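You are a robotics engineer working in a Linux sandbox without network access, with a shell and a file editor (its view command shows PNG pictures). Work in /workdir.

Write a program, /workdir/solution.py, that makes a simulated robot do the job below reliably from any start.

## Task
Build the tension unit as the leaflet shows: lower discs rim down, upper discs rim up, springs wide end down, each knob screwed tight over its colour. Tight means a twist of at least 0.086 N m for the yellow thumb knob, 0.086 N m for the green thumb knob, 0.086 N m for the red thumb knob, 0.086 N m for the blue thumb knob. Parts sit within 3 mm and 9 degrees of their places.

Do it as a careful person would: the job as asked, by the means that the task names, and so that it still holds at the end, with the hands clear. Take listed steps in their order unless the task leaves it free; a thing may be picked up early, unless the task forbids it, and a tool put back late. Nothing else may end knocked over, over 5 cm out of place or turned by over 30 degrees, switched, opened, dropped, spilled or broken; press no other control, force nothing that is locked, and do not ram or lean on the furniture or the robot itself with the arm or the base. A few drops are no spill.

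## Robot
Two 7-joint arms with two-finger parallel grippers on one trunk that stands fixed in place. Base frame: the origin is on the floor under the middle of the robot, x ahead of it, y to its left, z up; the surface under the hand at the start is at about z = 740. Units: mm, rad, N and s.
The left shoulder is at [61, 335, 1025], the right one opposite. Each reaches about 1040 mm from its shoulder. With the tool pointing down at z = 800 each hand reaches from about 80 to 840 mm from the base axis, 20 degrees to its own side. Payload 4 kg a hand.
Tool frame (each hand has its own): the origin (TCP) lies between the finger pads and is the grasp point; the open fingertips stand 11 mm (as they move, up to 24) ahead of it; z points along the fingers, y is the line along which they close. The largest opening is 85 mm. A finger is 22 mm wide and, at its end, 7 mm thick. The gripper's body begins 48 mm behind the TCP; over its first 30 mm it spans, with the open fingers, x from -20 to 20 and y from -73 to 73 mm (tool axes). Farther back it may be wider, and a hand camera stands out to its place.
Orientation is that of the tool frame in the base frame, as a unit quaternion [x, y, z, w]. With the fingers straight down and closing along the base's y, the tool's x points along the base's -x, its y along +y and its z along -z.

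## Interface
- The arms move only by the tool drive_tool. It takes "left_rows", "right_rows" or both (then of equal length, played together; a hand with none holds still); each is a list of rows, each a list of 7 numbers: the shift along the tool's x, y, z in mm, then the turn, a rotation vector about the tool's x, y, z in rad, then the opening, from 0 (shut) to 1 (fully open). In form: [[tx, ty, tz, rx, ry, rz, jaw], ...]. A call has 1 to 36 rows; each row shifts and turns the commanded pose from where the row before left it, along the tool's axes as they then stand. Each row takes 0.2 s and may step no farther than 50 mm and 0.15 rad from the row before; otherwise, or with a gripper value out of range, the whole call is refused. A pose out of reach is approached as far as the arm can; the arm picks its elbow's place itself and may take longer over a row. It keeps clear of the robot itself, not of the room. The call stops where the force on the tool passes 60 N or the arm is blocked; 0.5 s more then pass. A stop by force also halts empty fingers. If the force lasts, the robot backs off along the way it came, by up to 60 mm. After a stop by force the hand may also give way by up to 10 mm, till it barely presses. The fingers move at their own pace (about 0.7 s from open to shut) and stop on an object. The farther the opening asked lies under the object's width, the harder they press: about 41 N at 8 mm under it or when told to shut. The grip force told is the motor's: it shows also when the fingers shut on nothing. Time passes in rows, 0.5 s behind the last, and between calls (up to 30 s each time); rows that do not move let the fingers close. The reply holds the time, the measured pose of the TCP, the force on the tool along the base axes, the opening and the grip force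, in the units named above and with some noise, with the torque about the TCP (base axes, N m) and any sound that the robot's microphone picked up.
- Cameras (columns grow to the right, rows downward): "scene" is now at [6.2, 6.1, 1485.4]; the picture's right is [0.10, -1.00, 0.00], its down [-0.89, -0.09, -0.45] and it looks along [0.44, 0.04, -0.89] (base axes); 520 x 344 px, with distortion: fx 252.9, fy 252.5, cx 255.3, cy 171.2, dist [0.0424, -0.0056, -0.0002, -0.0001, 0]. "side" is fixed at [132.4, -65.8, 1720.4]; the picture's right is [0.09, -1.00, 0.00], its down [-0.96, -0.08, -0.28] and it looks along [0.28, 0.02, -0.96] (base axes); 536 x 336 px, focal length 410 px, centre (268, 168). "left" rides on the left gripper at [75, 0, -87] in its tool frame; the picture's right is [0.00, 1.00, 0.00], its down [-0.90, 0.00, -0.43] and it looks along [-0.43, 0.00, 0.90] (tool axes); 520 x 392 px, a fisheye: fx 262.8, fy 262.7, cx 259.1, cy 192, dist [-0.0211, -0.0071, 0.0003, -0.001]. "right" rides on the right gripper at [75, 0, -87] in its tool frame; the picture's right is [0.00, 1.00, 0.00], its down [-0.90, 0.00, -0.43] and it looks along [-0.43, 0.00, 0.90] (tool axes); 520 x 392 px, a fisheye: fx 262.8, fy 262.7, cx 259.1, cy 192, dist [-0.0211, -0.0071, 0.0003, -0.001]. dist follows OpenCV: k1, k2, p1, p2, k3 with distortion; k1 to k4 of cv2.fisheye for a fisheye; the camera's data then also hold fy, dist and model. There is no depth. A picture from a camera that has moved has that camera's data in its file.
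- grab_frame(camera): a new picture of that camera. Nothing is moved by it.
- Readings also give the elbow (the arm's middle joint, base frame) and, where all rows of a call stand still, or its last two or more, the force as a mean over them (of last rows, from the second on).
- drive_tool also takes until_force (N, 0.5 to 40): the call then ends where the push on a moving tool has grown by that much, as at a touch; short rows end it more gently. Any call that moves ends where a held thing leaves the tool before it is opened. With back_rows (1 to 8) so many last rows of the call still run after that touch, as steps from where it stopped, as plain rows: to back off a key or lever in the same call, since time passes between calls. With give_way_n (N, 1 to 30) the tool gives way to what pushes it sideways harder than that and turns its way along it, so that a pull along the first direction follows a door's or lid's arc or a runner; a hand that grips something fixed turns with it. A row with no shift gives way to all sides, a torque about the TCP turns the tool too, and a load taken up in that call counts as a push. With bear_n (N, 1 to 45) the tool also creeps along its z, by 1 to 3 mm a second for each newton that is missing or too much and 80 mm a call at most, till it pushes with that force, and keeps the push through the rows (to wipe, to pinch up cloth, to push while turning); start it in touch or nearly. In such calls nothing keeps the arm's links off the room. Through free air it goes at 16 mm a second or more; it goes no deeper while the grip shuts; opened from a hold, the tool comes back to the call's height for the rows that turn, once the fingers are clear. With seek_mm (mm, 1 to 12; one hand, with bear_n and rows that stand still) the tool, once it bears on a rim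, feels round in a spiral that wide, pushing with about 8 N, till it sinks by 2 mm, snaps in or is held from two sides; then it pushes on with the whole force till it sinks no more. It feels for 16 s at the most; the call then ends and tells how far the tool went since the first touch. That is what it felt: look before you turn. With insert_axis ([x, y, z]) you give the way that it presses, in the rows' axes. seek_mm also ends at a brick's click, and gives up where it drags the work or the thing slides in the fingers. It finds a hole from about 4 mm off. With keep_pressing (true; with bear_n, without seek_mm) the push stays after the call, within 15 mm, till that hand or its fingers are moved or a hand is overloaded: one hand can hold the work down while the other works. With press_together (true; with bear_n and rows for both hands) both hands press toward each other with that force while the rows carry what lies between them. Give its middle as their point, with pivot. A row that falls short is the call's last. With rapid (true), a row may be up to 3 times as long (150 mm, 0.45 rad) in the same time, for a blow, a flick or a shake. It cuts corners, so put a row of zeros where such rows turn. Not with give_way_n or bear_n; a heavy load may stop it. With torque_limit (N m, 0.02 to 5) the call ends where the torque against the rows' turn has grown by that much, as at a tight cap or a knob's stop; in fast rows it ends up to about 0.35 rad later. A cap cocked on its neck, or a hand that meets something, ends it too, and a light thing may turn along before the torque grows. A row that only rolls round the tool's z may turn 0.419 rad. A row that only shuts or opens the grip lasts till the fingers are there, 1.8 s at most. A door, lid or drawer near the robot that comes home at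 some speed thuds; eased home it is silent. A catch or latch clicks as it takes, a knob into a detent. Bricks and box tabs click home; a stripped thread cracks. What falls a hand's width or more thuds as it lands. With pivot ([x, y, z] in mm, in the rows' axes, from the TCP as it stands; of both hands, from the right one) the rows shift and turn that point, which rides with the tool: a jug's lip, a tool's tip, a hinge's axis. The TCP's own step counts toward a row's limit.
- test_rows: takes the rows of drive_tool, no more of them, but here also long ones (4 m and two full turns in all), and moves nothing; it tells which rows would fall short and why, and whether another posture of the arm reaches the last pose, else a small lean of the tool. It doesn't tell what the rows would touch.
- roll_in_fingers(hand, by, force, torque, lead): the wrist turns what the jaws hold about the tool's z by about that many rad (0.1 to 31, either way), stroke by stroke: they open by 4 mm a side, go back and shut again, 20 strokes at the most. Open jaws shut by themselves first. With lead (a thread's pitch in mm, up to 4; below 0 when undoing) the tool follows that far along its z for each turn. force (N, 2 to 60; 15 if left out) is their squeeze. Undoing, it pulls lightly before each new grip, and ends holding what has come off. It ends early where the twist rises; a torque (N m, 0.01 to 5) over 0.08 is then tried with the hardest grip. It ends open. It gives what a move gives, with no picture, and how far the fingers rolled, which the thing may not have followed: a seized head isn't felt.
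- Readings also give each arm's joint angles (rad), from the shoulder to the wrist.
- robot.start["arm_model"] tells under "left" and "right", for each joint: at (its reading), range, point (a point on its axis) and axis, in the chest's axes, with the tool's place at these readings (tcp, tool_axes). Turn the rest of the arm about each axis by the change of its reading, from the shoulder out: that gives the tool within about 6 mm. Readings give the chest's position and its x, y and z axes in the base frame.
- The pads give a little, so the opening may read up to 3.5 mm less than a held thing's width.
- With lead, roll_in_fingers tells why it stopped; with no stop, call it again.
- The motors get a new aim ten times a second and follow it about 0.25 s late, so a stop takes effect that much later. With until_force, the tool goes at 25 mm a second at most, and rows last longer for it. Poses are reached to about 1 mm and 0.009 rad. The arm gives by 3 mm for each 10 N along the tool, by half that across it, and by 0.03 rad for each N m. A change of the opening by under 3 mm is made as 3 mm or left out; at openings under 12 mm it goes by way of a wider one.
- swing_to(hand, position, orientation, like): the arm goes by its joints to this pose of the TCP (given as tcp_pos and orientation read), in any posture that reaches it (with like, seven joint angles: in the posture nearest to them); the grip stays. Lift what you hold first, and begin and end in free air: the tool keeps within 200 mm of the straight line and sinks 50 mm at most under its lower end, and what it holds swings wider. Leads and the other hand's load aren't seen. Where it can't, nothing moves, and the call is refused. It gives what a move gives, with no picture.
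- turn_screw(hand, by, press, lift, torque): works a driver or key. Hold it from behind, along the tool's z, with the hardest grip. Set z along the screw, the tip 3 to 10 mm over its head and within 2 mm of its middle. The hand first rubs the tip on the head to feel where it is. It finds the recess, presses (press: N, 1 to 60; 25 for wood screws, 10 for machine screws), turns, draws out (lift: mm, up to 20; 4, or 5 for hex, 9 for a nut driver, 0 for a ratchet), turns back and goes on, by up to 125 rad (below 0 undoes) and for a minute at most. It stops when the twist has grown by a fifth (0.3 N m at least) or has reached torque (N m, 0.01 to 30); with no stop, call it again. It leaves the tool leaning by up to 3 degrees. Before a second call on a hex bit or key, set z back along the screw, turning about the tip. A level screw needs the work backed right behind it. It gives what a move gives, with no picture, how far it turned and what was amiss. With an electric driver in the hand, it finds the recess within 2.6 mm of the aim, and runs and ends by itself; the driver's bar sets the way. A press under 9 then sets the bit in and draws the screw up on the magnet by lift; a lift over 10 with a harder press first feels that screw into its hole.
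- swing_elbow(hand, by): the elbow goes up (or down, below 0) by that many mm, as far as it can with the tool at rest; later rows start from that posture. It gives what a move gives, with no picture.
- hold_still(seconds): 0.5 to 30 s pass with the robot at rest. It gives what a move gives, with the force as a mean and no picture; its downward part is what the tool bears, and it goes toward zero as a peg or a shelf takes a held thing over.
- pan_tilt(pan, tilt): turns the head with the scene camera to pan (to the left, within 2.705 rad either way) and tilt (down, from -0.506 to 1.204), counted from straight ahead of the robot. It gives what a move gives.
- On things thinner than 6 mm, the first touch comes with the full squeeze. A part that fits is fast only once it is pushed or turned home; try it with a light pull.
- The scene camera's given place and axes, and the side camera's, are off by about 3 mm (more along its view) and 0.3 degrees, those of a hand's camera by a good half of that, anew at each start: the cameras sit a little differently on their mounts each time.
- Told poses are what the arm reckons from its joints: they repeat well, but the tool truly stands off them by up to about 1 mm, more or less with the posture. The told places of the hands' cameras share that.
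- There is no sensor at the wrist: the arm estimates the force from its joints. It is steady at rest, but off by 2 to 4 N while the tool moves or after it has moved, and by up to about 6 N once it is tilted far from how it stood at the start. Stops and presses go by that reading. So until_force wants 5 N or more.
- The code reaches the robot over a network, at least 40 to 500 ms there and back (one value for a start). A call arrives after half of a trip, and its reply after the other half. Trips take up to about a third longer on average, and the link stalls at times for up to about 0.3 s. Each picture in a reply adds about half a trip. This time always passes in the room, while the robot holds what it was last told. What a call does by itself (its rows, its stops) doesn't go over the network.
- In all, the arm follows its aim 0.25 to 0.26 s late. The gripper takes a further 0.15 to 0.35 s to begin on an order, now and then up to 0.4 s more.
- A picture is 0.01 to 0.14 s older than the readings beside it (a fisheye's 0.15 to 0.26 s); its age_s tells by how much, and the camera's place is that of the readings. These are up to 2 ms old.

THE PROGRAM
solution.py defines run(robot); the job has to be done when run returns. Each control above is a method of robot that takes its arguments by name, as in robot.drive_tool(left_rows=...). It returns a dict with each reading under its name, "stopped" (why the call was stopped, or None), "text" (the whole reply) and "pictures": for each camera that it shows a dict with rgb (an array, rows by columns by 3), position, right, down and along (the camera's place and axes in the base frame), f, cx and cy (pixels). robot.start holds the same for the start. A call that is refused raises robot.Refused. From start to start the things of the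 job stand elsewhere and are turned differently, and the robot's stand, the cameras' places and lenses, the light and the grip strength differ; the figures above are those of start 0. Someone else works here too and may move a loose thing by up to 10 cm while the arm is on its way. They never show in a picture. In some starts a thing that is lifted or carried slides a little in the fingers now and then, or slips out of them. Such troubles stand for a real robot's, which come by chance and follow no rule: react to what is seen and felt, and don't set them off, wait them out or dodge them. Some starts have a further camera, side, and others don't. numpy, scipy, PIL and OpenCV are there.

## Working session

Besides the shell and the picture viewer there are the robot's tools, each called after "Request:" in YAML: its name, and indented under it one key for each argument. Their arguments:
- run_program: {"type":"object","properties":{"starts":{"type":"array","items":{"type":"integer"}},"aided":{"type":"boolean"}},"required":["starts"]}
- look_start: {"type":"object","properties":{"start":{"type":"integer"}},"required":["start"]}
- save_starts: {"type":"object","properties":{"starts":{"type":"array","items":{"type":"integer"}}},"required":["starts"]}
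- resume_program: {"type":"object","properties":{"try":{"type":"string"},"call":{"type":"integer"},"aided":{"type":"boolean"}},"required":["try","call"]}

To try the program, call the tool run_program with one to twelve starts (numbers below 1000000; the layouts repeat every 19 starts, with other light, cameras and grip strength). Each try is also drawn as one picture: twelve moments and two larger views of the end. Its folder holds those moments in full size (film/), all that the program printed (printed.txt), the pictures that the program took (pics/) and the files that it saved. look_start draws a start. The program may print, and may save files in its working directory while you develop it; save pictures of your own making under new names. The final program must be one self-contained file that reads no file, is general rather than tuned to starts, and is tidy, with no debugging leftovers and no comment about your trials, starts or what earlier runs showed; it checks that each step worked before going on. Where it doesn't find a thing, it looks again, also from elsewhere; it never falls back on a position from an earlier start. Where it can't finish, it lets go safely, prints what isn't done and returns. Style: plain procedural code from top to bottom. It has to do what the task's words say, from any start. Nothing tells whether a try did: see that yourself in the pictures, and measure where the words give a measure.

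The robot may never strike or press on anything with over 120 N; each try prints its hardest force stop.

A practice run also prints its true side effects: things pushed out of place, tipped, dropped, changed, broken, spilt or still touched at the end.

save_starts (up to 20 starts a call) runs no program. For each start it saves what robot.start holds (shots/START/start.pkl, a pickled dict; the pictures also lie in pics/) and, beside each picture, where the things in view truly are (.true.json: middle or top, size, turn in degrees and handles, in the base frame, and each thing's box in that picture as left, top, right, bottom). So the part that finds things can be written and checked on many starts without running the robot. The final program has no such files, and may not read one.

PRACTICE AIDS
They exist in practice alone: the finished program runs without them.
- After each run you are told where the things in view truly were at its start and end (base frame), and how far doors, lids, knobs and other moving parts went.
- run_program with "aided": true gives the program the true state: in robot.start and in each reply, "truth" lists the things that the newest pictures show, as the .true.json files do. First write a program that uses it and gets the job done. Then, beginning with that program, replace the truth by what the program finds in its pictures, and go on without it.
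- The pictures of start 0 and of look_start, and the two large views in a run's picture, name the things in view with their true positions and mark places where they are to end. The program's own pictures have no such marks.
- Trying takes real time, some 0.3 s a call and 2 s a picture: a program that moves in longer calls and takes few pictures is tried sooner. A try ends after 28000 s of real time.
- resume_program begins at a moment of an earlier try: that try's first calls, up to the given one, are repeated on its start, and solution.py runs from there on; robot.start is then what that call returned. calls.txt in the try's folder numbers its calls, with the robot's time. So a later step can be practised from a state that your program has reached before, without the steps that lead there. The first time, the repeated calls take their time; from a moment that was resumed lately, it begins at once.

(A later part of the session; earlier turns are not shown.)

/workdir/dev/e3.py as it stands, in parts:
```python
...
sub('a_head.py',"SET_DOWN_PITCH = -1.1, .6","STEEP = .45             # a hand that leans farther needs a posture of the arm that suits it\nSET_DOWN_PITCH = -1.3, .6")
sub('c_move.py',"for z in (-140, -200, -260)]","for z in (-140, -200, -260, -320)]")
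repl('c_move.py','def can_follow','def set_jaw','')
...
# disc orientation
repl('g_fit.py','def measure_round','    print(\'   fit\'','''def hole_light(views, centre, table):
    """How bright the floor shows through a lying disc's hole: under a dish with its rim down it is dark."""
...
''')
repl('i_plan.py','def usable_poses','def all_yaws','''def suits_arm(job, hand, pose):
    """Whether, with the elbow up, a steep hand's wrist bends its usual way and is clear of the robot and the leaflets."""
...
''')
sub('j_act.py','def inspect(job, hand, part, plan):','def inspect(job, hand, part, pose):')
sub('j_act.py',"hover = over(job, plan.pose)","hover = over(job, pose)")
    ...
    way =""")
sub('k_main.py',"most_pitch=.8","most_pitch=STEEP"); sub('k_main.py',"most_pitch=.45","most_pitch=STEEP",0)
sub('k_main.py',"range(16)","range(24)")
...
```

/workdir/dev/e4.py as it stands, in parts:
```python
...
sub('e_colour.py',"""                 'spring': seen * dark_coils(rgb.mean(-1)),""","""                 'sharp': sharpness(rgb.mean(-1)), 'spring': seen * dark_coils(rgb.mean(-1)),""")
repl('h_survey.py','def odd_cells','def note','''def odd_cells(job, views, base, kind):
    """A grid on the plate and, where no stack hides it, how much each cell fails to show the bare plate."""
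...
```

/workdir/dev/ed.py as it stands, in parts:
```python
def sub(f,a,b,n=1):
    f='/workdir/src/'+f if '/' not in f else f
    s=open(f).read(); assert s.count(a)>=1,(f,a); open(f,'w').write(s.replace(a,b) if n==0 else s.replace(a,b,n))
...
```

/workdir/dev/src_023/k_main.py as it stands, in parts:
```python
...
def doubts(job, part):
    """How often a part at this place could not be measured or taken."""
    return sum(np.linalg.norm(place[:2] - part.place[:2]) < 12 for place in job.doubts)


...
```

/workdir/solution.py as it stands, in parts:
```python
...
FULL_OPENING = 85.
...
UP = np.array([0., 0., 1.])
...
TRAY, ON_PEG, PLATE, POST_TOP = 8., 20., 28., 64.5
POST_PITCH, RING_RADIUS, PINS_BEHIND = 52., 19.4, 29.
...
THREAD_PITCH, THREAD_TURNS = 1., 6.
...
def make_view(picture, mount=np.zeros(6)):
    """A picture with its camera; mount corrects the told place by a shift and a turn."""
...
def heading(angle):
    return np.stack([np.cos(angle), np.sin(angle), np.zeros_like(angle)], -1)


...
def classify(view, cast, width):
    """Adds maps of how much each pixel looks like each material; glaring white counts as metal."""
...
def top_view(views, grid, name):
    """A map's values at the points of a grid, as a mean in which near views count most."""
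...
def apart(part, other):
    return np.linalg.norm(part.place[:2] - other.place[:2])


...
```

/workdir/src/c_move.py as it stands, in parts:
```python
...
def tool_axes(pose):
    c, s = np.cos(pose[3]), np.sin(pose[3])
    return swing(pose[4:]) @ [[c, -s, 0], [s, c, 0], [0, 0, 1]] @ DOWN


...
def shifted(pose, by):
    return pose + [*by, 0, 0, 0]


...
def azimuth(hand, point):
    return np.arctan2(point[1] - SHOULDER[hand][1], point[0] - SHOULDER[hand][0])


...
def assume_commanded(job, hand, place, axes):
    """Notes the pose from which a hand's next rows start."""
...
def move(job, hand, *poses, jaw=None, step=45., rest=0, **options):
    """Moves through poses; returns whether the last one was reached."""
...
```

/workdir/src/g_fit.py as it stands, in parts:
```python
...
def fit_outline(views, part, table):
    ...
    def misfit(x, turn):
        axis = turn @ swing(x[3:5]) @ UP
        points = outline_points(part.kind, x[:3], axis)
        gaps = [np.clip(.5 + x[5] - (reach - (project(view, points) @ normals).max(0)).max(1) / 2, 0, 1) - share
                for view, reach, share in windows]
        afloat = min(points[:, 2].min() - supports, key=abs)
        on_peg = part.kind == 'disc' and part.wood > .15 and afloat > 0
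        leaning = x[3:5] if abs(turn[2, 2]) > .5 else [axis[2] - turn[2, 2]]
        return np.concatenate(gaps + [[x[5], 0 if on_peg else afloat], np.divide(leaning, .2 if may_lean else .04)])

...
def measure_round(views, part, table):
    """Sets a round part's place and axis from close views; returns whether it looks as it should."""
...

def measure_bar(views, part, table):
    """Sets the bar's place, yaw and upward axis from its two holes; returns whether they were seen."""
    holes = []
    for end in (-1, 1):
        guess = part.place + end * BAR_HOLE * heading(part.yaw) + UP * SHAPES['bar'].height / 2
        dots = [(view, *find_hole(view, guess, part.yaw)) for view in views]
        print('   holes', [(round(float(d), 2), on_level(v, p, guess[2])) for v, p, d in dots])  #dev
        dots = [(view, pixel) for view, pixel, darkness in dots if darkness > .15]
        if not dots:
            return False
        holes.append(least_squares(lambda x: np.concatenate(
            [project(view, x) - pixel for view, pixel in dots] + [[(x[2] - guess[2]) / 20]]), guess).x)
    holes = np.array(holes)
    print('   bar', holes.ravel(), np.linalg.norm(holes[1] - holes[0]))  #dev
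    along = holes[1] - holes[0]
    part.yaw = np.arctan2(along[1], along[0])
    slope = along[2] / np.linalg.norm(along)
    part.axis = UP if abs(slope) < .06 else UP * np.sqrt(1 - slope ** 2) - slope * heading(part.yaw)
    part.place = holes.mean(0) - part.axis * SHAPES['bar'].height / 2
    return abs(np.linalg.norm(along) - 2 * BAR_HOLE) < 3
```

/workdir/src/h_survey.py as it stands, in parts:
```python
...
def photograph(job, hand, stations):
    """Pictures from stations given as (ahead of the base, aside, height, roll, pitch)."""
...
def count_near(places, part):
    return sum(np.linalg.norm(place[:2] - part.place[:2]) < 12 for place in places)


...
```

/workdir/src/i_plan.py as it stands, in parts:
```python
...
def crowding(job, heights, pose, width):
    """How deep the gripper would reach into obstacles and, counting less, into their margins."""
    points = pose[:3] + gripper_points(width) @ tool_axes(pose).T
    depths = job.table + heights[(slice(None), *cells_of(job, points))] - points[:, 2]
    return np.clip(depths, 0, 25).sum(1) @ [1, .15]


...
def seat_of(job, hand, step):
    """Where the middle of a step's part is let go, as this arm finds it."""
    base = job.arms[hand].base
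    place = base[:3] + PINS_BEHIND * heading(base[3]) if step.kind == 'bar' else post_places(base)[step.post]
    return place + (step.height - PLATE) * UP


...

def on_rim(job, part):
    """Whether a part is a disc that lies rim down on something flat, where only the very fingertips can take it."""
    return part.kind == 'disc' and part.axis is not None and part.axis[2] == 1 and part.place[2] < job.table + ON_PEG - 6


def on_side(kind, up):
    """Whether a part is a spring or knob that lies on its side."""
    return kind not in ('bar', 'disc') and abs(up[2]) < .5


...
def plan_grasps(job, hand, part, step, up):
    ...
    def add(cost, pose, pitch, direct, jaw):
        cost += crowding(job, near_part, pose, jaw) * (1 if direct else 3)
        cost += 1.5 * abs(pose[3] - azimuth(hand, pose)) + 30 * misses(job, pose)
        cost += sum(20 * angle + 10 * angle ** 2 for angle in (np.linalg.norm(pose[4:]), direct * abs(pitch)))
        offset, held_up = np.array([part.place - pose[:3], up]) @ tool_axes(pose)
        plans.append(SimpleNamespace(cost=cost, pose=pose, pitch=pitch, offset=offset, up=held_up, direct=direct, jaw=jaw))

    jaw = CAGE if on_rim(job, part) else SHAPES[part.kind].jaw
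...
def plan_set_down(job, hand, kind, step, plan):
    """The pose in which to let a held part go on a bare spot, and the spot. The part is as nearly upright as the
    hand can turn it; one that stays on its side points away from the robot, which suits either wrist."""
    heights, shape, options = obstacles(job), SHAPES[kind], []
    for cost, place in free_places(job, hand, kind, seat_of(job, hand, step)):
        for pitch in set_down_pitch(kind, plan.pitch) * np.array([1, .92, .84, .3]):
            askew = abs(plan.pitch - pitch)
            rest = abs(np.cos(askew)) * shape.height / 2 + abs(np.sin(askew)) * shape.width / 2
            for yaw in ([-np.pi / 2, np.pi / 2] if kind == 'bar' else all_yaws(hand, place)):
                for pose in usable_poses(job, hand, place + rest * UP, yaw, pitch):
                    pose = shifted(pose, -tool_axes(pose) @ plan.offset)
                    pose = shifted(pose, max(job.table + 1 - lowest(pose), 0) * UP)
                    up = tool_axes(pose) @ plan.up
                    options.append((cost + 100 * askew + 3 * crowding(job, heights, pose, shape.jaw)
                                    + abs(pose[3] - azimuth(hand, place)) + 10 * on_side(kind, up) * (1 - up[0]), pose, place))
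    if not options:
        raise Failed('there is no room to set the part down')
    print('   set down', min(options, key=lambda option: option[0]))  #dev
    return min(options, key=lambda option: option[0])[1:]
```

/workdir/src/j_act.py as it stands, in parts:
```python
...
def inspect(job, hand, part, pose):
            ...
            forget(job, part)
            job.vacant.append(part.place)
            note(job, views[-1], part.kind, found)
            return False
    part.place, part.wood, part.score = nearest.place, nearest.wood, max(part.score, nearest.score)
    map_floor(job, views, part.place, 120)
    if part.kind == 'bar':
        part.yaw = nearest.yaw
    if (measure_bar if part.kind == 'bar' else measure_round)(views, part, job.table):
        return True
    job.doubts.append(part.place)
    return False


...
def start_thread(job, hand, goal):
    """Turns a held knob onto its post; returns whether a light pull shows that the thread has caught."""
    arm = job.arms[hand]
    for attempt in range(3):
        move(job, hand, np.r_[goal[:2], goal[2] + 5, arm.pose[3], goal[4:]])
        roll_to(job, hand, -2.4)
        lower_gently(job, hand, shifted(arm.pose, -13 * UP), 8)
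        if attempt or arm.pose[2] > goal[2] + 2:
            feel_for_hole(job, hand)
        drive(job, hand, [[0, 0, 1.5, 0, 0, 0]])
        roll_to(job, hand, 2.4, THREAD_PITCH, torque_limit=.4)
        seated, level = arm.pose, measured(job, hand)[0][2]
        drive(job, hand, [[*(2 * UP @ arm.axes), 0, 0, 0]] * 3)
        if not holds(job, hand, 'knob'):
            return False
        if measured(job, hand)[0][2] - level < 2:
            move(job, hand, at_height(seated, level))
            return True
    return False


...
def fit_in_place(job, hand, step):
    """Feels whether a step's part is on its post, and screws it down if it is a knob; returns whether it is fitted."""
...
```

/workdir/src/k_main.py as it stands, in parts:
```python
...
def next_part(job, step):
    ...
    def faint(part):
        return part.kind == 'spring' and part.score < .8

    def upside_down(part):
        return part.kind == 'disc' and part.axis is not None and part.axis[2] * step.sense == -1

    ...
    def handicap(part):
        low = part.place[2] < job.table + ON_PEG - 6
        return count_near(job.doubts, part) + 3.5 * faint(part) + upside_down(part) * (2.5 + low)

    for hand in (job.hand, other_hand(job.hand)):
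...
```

Request:
run_program:
  starts: [11,8]

```text
start 11: the program ran to its end; ended at 1158 s after 588 calls; force stops 0; side effects: none; picture: runs/034_start11/film.png
truly, at the start (base frame, mm): eyelet bar middle [365.0, 124.0, 750.0], turned 116.0 degrees; tension disc middle [369.0, 294.0, 758.0], turned 116.0 degrees; tension disc middle [347.0, 339.0, 761.0], turned 116.0 degrees; tension spring middle [350.0, -31.0, 757.0], turned -91.0 degrees; tension disc middle [416.0, 317.0, 758.0], turned 116.0 degrees; tension disc middle [394.0, 362.0, 761.0], turned 116.0 degrees; tension spring middle [402.0, -33.0, 757.0], turned -91.0 degrees; tension disc middle [463.0, 340.0, 758.0], turned 116.0 degrees; tension disc middle [441.0, 385.0, 761.0], turned 116.0 degrees; tension spring middle [454.0, -34.0, 757.0], turned -91.0 degrees; tension disc middle [509.0, 363.0, 758.0], turned 116.0 degrees; tension disc middle [488.0, 408.0, 761.0], turned 116.0 degrees; tension spring middle [506.0, -35.0, 757.0], turned -91.0 degrees; yellow thumb knob middle [453.0, -113.0, 754.0], turned -75.0 degrees; green thumb knob middle [276.0, 27.0, 749.0], turned 177.0 degrees; red thumb knob middle [611.0, -98.0, 749.0], turned -131.0 degrees
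truly, at the end (base frame, mm): eyelet bar middle [382.0, 109.0, 750.0], turned 117.0 degrees; tension disc middle [369.0, 295.0, 758.0], turned 116.0 degrees; tension disc middle [347.0, 339.0, 761.0], turned 116.0 degrees; tension spring middle [350.0, -31.0, 757.0], turned -91.0 degrees; tension disc middle [416.0, 317.0, 758.0], turned 116.0 degrees; tension disc middle [394.0, 362.0, 761.0], turned 116.0 degrees; tension spring middle [467.0, 218.0, 785.0], turned -54.0 degrees; tension disc middle [463.0, 340.0, 758.0], turned 116.0 degrees; tension disc middle [441.0, 385.0, 761.0], turned 116.0 degrees; tension spring middle [421.0, 73.0, 746.0], turned -165.0 degrees; tension disc middle [509.0, 363.0, 758.0], turned 116.0 degrees; tension disc middle [488.0, 408.0, 761.0], turned 116.0 degrees; tension spring middle [467.0, 166.0, 785.0], turned -173.0 degrees; yellow thumb knob middle [467.0, 218.0, 812.0], turned 116.0 degrees; green thumb knob middle [276.0, 27.0, 749.0], turned 177.0 degrees; red thumb knob middle [611.0, -98.0, 749.0], turned -131.0 degrees
0.156 z(-0.000 -0.004) op 32.8 g 0.1 F [0.4, 0.3, -2.0] Tz -0.15 q [-1.6   1.86  1.25  1.51  1.93] 
ALL DONE
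   #588 t=1158.3 drive l n=17  [288.8, 589.2, 1010.5] yaw 1.442 z(0.003 0.005) op 32.8 g 0.0 F [1.4, -0.4, -2.6] Tz -0.17 q [-1.94  1.81  0.9   1.73  1.45] 
cpu 123.1

....................................................................................................
....................................................................................................
....................................................................................................
....................................................................................................
....................................................................................................
....................................................................................................
....................................................................................................
....................................................................................................
....................................................................................................
....................................................................................................
....................................................................................................
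....................................................................................................
....................................................................................................
....................................................................................................
....................................................................................................
....................................................................................................
....................................................................................................
....................................................................................................
....................................................................................................
....................................................................................................
....................................................................................................
....................................................................................................

start 8: the program ran to its end; ended at 1024 s after 499 calls; force stops 0; side effects: none; picture: runs/034_start8/film.png
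truly, at the start (base frame, mm): eyelet bar middle [571.0, 65.0, 750.0], turned -78.0 degrees; tension disc middle [562.0, 327.0, 758.0], turned 69.0 degrees; tension disc middle [580.0, 374.0, 761.0], turned 69.0 degrees; tension spring middle [606.0, -99.0, 757.0], turned -93.0 degrees; tension disc middle [610.0, 309.0, 758.0], turned 69.0 degrees; tension disc middle [628.0, 355.0, 761.0], turned 69.0 degrees; tension spring middle [658.0, -102.0, 757.0], turned -93.0 degrees; tension disc middle [659.0, 290.0, 758.0], turned 69.0 degrees; tension disc middle [677.0, 337.0, 761.0], turned 69.0 degrees; tension spring middle [710.0, -105.0, 757.0], turned -93.0 degrees; tension disc middle [707.0, 272.0, 758.0], turned 69.0 degrees; tension disc middle [725.0, 318.0, 761.0], turned 69.0 degrees; tension spring middle [762.0, -107.0, 757.0], turned -93.0 degrees; yellow thumb knob middle [637.0, 63.0, 749.0], turned -19.0 degrees; green thumb knob middle [545.0, -137.0, 749.0], turned 127.0 degrees; red thumb knob middle [786.0, -48.0, 749.0], turned -131.0 degrees
truly, at the end (base frame, mm): eyelet bar middle [565.0, 138.0, 750.0], turned -78.0 degrees; tension disc middle [562.0, 328.0, 758.0], turned 69.0 degrees; tension disc middle [580.0, 375.0, 761.0], turned 69.0 degrees; tension spring middle [627.0, 78.0, 746.0], turned 145.0 degrees; tension disc middle [610.0, 310.0, 758.0], turned 59.0 degrees; tension disc middle [628.0, 356.0, 761.0], turned 69.0 degrees; tension spring middle [717.0, 168.0, 785.0], turned -75.0 degrees; tension disc middle [659.0, 291.0, 758.0], turned 69.0 degrees; tension disc middle [677.0, 338.0, 761.0], turned 68.0 degrees; tension spring middle [717.0, 116.0, 785.0], turned 121.0 degrees; tension disc middle [707.0, 272.0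, 758.0], turned 69.0 degrees; tension disc middle [725.0, 319.0, 761.0], turned 69.0 degrees; tension spring middle [762.0, -108.0, 757.0], turned -93.0 degrees; yellow thumb knob middle [717.0, 168.0, 812.0], turned 2.0 degrees; green thumb knob middle [545.0, -137.0, 749.0], turned 127.0 degrees; red thumb knob middle [786.0, -48.0, 749.0], turned -131.0 degrees
-0.130 z(-0.004 0.002) op 33.2 g 0.1 F [-1.6, 0.5, -0.3] Tz 0.05 q [-1.55  0.7   1.44  1.7   2.61] 
ALL DONE
   #499 t=1023.5 drive l n=18  [290.2, 590.6, 1009.3] yaw 1.443 z(-0.003 -0.003) op 33.2 g 0.0 F [-1.9, 1.3, -0.2] Tz 0.04 q [-1.88  1.8   0.87  1.67  1.51] 
cpu 88.8

....................................................................................................
....................................................................................................
....................................................................................................
....................................................................................................
....................................................................................................
....................................................................................................
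....................................................................................................
....................................................................................................
....................................................................................................
....................................................................................................
....................................................................................................
....................................................................................................
....................................................................................................
....................................................................................................
....................................................................................................
....................................................................................................
....................................................................................................
....................................................................................................
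....................................................................................................
....................................................................................................
....................................................................................................
....................................................................................................
```

```bash
cd /workdir; python dev/cyc.py 034_start11 034_start8 | cut -c1-500
```

```text
== 034_start11

STEP spring at:  | U(401,-32) c0 p0.00
STOOD 1:  | L(417,267)~.13 c103 p-1.53 sd(310,120)1.19 -2 | U(303,109) c0 p0.00
STOOD 2:  | U(384,192) c0 p0.00
STOOD 3:  | D(333,74) c200 p-2.34 sd(310,146)1.19 -1 | L(305,124) c99 p-1.53 sd(334,70)1.00 +1 | U(329,63) c0 p0.00
STOOD 4:  | L(419,221) c160 p-0.14 sd(322,80)0.14 -2 | L(324,81) c104 p-1.52 sd(311,143)1.20 +2 +3 | U(304,133) c0 p0.00
STOOD 5:  | L(401,124) c148 p-0.04 sd(325,81)0.04 -1 -1 | L(325,81) c103 p-1.53 sd(312,143)1.20 +0 | U(304,133) c0 p0.00
STOOD 6: 
STEP spring at:  | U(505,-35) c1 p0.00
STOOD 7:  | L(366,100)~.26 c119 p-1.53 MISS | U(453,-33) c0 p0.00
STOOD 8:  | L(391,159) c141 p0.00 sd(325,56)0.00 -2 | L(324,58) c104 p-1.53 sd(313,119)1.19 -1 | U(304,108) c0 p0.00
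STOOD 9:  | U(405,127) c6 p0.08
STOOD 10:  | L(345,99) c103 p-1.53 sd(312,143)1.20 -1 | U(302,132) c0 p0.00
STOOD 11:  SLIP | L(411,79)~.27 c270 p-0.40 sd(317,95)0.40 SLIP | L(350,37) c102 p-1.53 sd(312,143)1.20 -1 | U(304,133) c0 p0.00
STOOD 12: 
STEP knob at y:  | T(452,-112) c22 p0.09
STOOD 13:  | D(410,223) c233 p-2.74 sd(334,95)1.10 -0 | L(326,80) c83 p-1.30 sd(308,142)1.19 +0 | U(300,129) c2 p0.00
STOOD 14:  | L(354,85) c96 p-1.38 sd(308,142)1.19 -1 | U(300,129) c2 p0.00
STOOD 15:  | L(382,153) c154 p0.20 sd(323,78)0.20 +4 +4 | L(331,84) c88 p-1.30 sd(310,141)1.20 -1 | U(301,130) c2 p0.00
STOOD 16:  | T(380,108) c271 p-0.00 sd(325,80)0.00 -2 | D(324,82) c200 p-2.34 sd(310,242)1.10 +11 +9 | D(281,209) c206 p-2.34 sd(377,242)0.99 -1 | L(373,219) c135 p-1.30 sd(311,162)1.00 -1 | U(303,154) c2 p0.00
STOOD 17:  | L(349,13) c141 p-1.41 sd(333,92)1.10 -1 | U(325,82) c0 p0.00
STOOD 18: 
== 034_start8

STEP spring at:  | U(606,-100) c0 p0.00
STOOD 1:  | L(650,37)~.21 c153 p-1.54 sd(621,167)1.19 -0 | U(622,154) c0 p0.00
STOOD 2:  | L(619,161) c101 p-1.55 sd(582,-1)1.19 -0 | U(577,-14) c0 p0.00
STOOD 3:  | L(593,162) c140 p0.00 sd(600,-18)0.00 -2 | L(597,-19) c104 p-1.54 sd(630,238)1.09 +6 +6 | U(623,227) c0 p0.00
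STOOD 4:  | L(627,181) c99 p-1.54 sd(604,-1)1.09 +1 | U(602,-11) c0 p0.00
STOOD 5:  | U(657,-102) c3 p0.08
STOOD 6: 
STEP spring at:  | U(709,-105) c14 p0.30
STOOD 7:  | L(611,26) c109 p-1.53 sd(583,0)1.19 +9 +10 | U(578,-15) c0 p0.00
STOOD 8:  | U(617,47) c9 p0.00
STOOD 9:  | L(628,183) c99 p-1.54 sd(604,0)1.09 -1 | U(601,-11) c0 p0.00
STOOD 10:  | U(634,174) c0 p0.00
STOOD 11:  | L(630,37) c130 p-1.55 sd(601,-1)1.09 +0 | U(602,-11) c0 p0.00
STOOD 12: 
STEP knob at y:  | U(637,63) c5 p0.00
STOOD 13:  | U(661,178) c1 p0.00
STOOD 14:  | D(660,65) c229 p-2.69 sd(621,166)1.19 -1 | L(622,146) c97 p-1.29 sd(629,235)1.09 +6 +5 | U(625,221) c1 p0.00
STOOD 15:  | L(664,131) c146 p0.00 sd(627,192)0.00 +5 +5 | L(622,200) c115 p-1.47 sd(581,-4)1.19 -0 | U(576,-17) c2 p0.00
STOOD 16:  | L(640,174) c115 p-1.24 sd(582,-3)1.19 -0 | U(576,-18) c1 p0.00
STOOD 17:  | D(604,99) c244 p-2.69 sd(622,191)1.09 +1 | L(622,174) c83 p-1.29 sd(582,-3)1.19 +10 +10 | U(576,-13) c2 p0.00
STOOD 18: 
```

```bash
cd /workdir; cat > fin.sh <<'E'
#!/bin/bash
cd /workdir; cat src/*.py | grep -v '#dev' | python -c "import sys; sys.stdout.write(sys.stdin.read().rstrip()+'\n')" > solution.py
python -m pyflakes solution.py; python -c "import ast;ast.parse(open('solution.py').read())"; wc -l solution.py; awk 'length>125' solution.py | wc -l; awk '{if(length>m)m=length}END{print m}' solution.py; grep -n "print\|hook\|open(" solution.py
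E
chmod +x fin.sh; ./fin.sh; cp -r src dev/src_035
```

```text
1406 solution.py
6
130
1403:        print(f'Not done: {left} ({trouble})')
python3.13: No module named pyflakes
```

```bash
cd /workdir; sed -i 's/python -m pyflakes solution.py; /python dev\/names.py; /' fin.sh; cat > dev/names.py <<'E'
# poor man's pyflakes: undefined globals, unused globals and unused locals
import ast, builtins, symtable
src = open('/workdir/solution.py').read()
top = symtable.symtable(src, 's', 'exec')
defined = {s.get_name() for s in top.get_symbols() if s.is_assigned() or s.is_imported()}
used = {n.id for n in ast.walk(ast.parse(src)) if isinstance(n, ast.Name) and isinstance(n.ctx, ast.Load)}
def walk(t):
    for s in t.get_symbols():
        if s.is_global() and s.is_referenced() and s.get_name() not in defined and not hasattr(builtins, s.get_name()): print('undefined', s.get_name(), t.get_name())
    for c in t.get_children(): walk(c)
walk(top)
print('unused globals', defined - used)
for f in ast.parse(src).body:
    if isinstance(f, ast.FunctionDef):
        st = {n.id for n in ast.walk(f) if isinstance(n, ast.Name) and isinstance(n.ctx, ast.Store)} | {a.arg for a in f.args.args}
        ld = {n.id for n in ast.walk(f) if isinstance(n, ast.Name) and isinstance(n.ctx, ast.Load)}
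        if st - ld - {'_'}: print('unused in', f.name, st - ld - {'_'})
        if st & defined: print('shadows in', f.name, st & defined)
E
./fin.sh; awk 'length>120{print FILENAME": "FNR": "$0}' solution.py
```

```text
unused globals {'run'}
unused in measure_bar {'table'}
shadows in ring_colours {'colour'}
shadows in odd_cells {'colour'}
shadows in make_steps {'colour'}
1406 solution.py
6
130
1403:        print(f'Not done: {left} ({trouble})')
solution.py: 186:         pose = pose + (np.r_[0, 0, 0, 0, .02 * outward[:2]] if pose[4:] @ outward[:2] < .3 else np.r_[-5 * outward, 0, 0, 0])
solution.py: 264:         assume_commanded(job, hand, arm.place + trust * slack, Rotation.from_rotvec(trust * turn).as_matrix() @ arm.axes)
solution.py: 283:     points += [53 * spoke + z * UP for spoke in heading(np.arange(12) * np.pi / 6) for z in (-82, -110, -150, -200, -260, -320)]
solution.py: 616:     flanks = np.minimum.reduce([np.roll(light, 22, 0), np.roll(light, -22, 0), np.roll(light, 17, 1), np.roll(light, -17, 1)])
solution.py: 763:     return [classify(make_view(picture, arm.mount), arm.cast, FULL_OPENING) for picture in photograph(job, hand, stations)]
solution.py: 788:         rings = sum(top_view([view], grid, colour) * (radius < RING_RADIUS) for colour, radius in zip(job.colours, radii))
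solution.py: 808:     """Adds the parts found, unless close looks keep finding nothing there; drops known ones that are seen to be gone."""
solution.py: 810:     job.parts += [part for part in found if all(apart(part, other) > 15 for other in known) and count_near(job.vacant, part) < 3]
solution.py: 861:     """Whether, with the elbow up, a steep hand's wrist bends its usual way and is clear of the robot and the leaflets."""
solution.py: 908:     return part.kind == 'disc' and part.axis is not None and part.axis[2] == 1 and part.place[2] < job.table + ON_PEG - 6
solution.py: 964:         plans.append(SimpleNamespace(cost=cost, pose=pose, pitch=pitch, offset=offset, up=held_up, direct=direct, jaw=jaw))
solution.py: 1021:                                     + abs(pose[3] - azimuth(hand, place)) + 10 * on_side(kind, up) * (1 - up[0]), pose, place))
solution.py: 1195:         move(job, hand, np.r_[goal[:2], level - THREAD_PITCH * min(turns, THREAD_TURNS), job.arms[hand].pose[3], goal[4:]])
solution.py: 1296:     if step.kind != 'bar' and np.linalg.norm((lost_at - seat_of(job, hand, step))[:2]) < 30 and fit_in_place(job, hand, step):
solution.py: 1329:         trusted = [part for part in job.parts if part.kind == step.kind and not faint(part) and count_near(job.doubts, part) != 2]
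```

```bash
cd /workdir/dev; python - <<'E'
from ed import *
sub('c_move.py', """        pose = pose + (np.r_[0, 0, 0, 0, .02 * outward[:2]] if pose[4:] @ outward[:2] < .3 else np.r_[-5 * outward, 0, 0, 0])
""", """        upright = pose[4:] @ outward[:2] < .3
        pose = pose + np.r_[0, 0, 0, 0, .02 * outward[:2]] if upright else shifted(pose, -5 * outward)
""")
sub('c_move.py', """        assume_commanded(job, hand, arm.place + trust * slack, Rotation.from_rotvec(trust * turn).as_matrix() @ arm.axes)
""", """        axes = Rotation.from_rotvec(trust * turn).as_matrix() @ arm.axes
        assume_commanded(job, hand, arm.place + trust * slack, axes)
""")
sub('c_move.py', """    points += [53 * spoke + z * UP for spoke in heading(np.arange(12) * np.pi / 6) for z in (-82, -110, -150, -200, -260, -320)]
""", """    spokes = heading(np.arange(12) * np.pi / 6)
    points += [53 * spoke + z * UP for spoke in spokes for z in (-82, -110, -150, -200, -260, -320)]
""")
sub('g_fit.py', """    flanks = np.minimum.reduce([np.roll(light, 22, 0), np.roll(light, -22, 0), np.roll(light, 17, 1), np.roll(light, -17, 1)])
""", """    flanks = np.min([np.roll(light, by, axis) for by, axis in ((22, 0), (-22, 0), (17, 1), (-17, 1))], 0)
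""")
sub('g_fit.py', "def measure_bar(views, part, table):", "def measure_bar(views, part):")
sub('j_act.py', """    if (measure_bar if part.kind == 'bar' else measure_round)(views, part, job.table):
        return True
    job.doubts.append(part.place)
    return False
""", """    sound = measure_bar(views, part) if part.kind == 'bar' else measure_round(views, part, job.table)
    if not sound:
        job.doubts.append(part.place)
    return sound
""")
sub('h_survey.py', """    arm = job.arms[hand]
    return [classify(make_view(picture, arm.mount), arm.cast, FULL_OPENING) for picture in photograph(job, hand, stations)]
""", """    arm, pictures = job.arms[hand], photograph(job, hand, stations)
    return [classify(make_view(picture, arm.mount), arm.cast, FULL_OPENING) for picture in pictures]
""")
sub('h_survey.py', """        rings = sum(top_view([view], grid, colour) * (radius < RING_RADIUS) for colour, radius in zip(job.colours, radii))
""", """        rings = sum(top_view([view], grid, colour) * disc for colour, disc in zip(job.colours, radii < RING_RADIUS))
""")
sub('h_survey.py', '''    """Adds the parts found, unless close looks keep finding nothing there; drops known ones that are seen to be gone."""
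''', '''    """Adds the parts found, unless close looks keep finding nothing there; drops known ones seen to be gone."""
''')
sub('h_survey.py', """    job.parts += [part for part in found if all(apart(part, other) > 15 for other in known) and count_near(job.vacant, part) < 3]
""", """    job.parts += [part for part in found
                  if all(apart(part, other) > 15 for other in known) and count_near(job.vacant, part) < 3]
""")
sub('i_plan.py', '''    """Whether, with the elbow up, a steep hand's wrist bends its usual way and is clear of the robot and the leaflets."""
''', '''    """Whether, with the elbow up, a steep hand's wrist bends its usual way and clears the robot and the leaflets."""
''')
sub('i_plan.py', """    return part.kind == 'disc' and part.axis is not None and part.axis[2] == 1 and part.place[2] < job.table + ON_PEG - 6
""", """    return part.kind == 'disc' and part.axis is not None and part.axis[2] == 1 and not on_peg(job, part)
""")
sub('i_plan.py', """def on_rim(job, part):
""", """def on_peg(job, part):
    return part.place[2] >= job.table + ON_PEG - 6


def on_rim(job, part):
""")
sub('k_main.py', """        low = part.place[2] < job.table + ON_PEG - 6
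        return count_near(job.doubts, part) + 3.5 * faint(part) + upside_down(part) * (2.5 + low)
""", """        return count_near(job.doubts, part) + 3.5 * faint(part) + upside_down(part) * (3.5 - on_peg(job, part))
""")
sub('i_plan.py', """        offset, held_up = np.array([part.place - pose[:3], up]) @ tool_axes(pose)
        plans.append(SimpleNamespace(cost=cost, pose=pose, pitch=pitch, offset=offset, up=held_up, direct=direct, jaw=jaw))
""", """        offset, held = np.array([part.place - pose[:3], up]) @ tool_axes(pose)
        plans.append(SimpleNamespace(cost=cost, pose=pose, pitch=pitch, offset=offset, up=held, direct=direct, jaw=jaw))
""")
sub('i_plan.py', """                    options.append((cost + 100 * askew + 3 * crowding(job, heights, pose, shape.jaw)
                                    + abs(pose[3] - azimuth(hand, place)) + 10 * on_side(kind, up) * (1 - up[0]), pose, place))
""", """                    awkward = abs(pose[3] - azimuth(hand, place)) + 10 * on_side(kind, up) * (1 - up[0])
                    crowded = crowding(job, heights, pose, shape.jaw)
                    options.append((cost + 100 * askew + 3 * crowded + awkward, pose, place))
""")
sub('j_act.py', """        move(job, hand, np.r_[goal[:2], level - THREAD_PITCH * min(turns, THREAD_TURNS), job.arms[hand].pose[3], goal[4:]])
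""", """        height = level - THREAD_PITCH * min(turns, THREAD_TURNS)
        move(job, hand, np.r_[goal[:2], height, job.arms[hand].pose[3], goal[4:]])
""")
sub('j_act.py', """    if step.kind != 'bar' and np.linalg.norm((lost_at - seat_of(job, hand, step))[:2]) < 30 and fit_in_place(job, hand, step):
        return True
""", """    over_post = step.kind != 'bar' and np.linalg.norm((lost_at - seat_of(job, hand, step))[:2]) < 30
    if over_post and fit_in_place(job, hand, step):
        return True
""")
sub('k_main.py', """        trusted = [part for part in job.parts if part.kind == step.kind and not faint(part) and count_near(job.doubts, part) != 2]
""", """        trusted = [part for part in job.parts
                   if part.kind == step.kind and not faint(part) and count_near(job.doubts, part) != 2]
""")
E
cd ..; ./fin.sh; awk 'length>120{print FILENAME": "FNR": "$0}' solution.py; rm -rf dev/src_035; cp -r src dev/src_035
```

```text
unused globals {'run'}
shadows in fit_outline {'on_peg'}
shadows in ring_colours {'colour'}
shadows in odd_cells {'colour'}
shadows in make_steps {'colour'}
1417 solution.py
0
120
1414:        print(f'Not done: {left} ({trouble})')
```

```bash
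cd /workdir; sed -i 's/on_peg = part.kind/pegged = part.kind/; s/0 if on_peg else afloat/0 if pegged else afloat/' src/g_fit.py; ./fin.sh; rm -rf dev/src_035; cp -r src dev/src_035; cp solution.py dev/sol_035.py
```

```text
unused globals {'run'}
shadows in ring_colours {'colour'}
shadows in odd_cells {'colour'}
shadows in make_steps {'colour'}
1417 solution.py
0
120
1414:        print(f'Not done: {left} ({trouble})')
```

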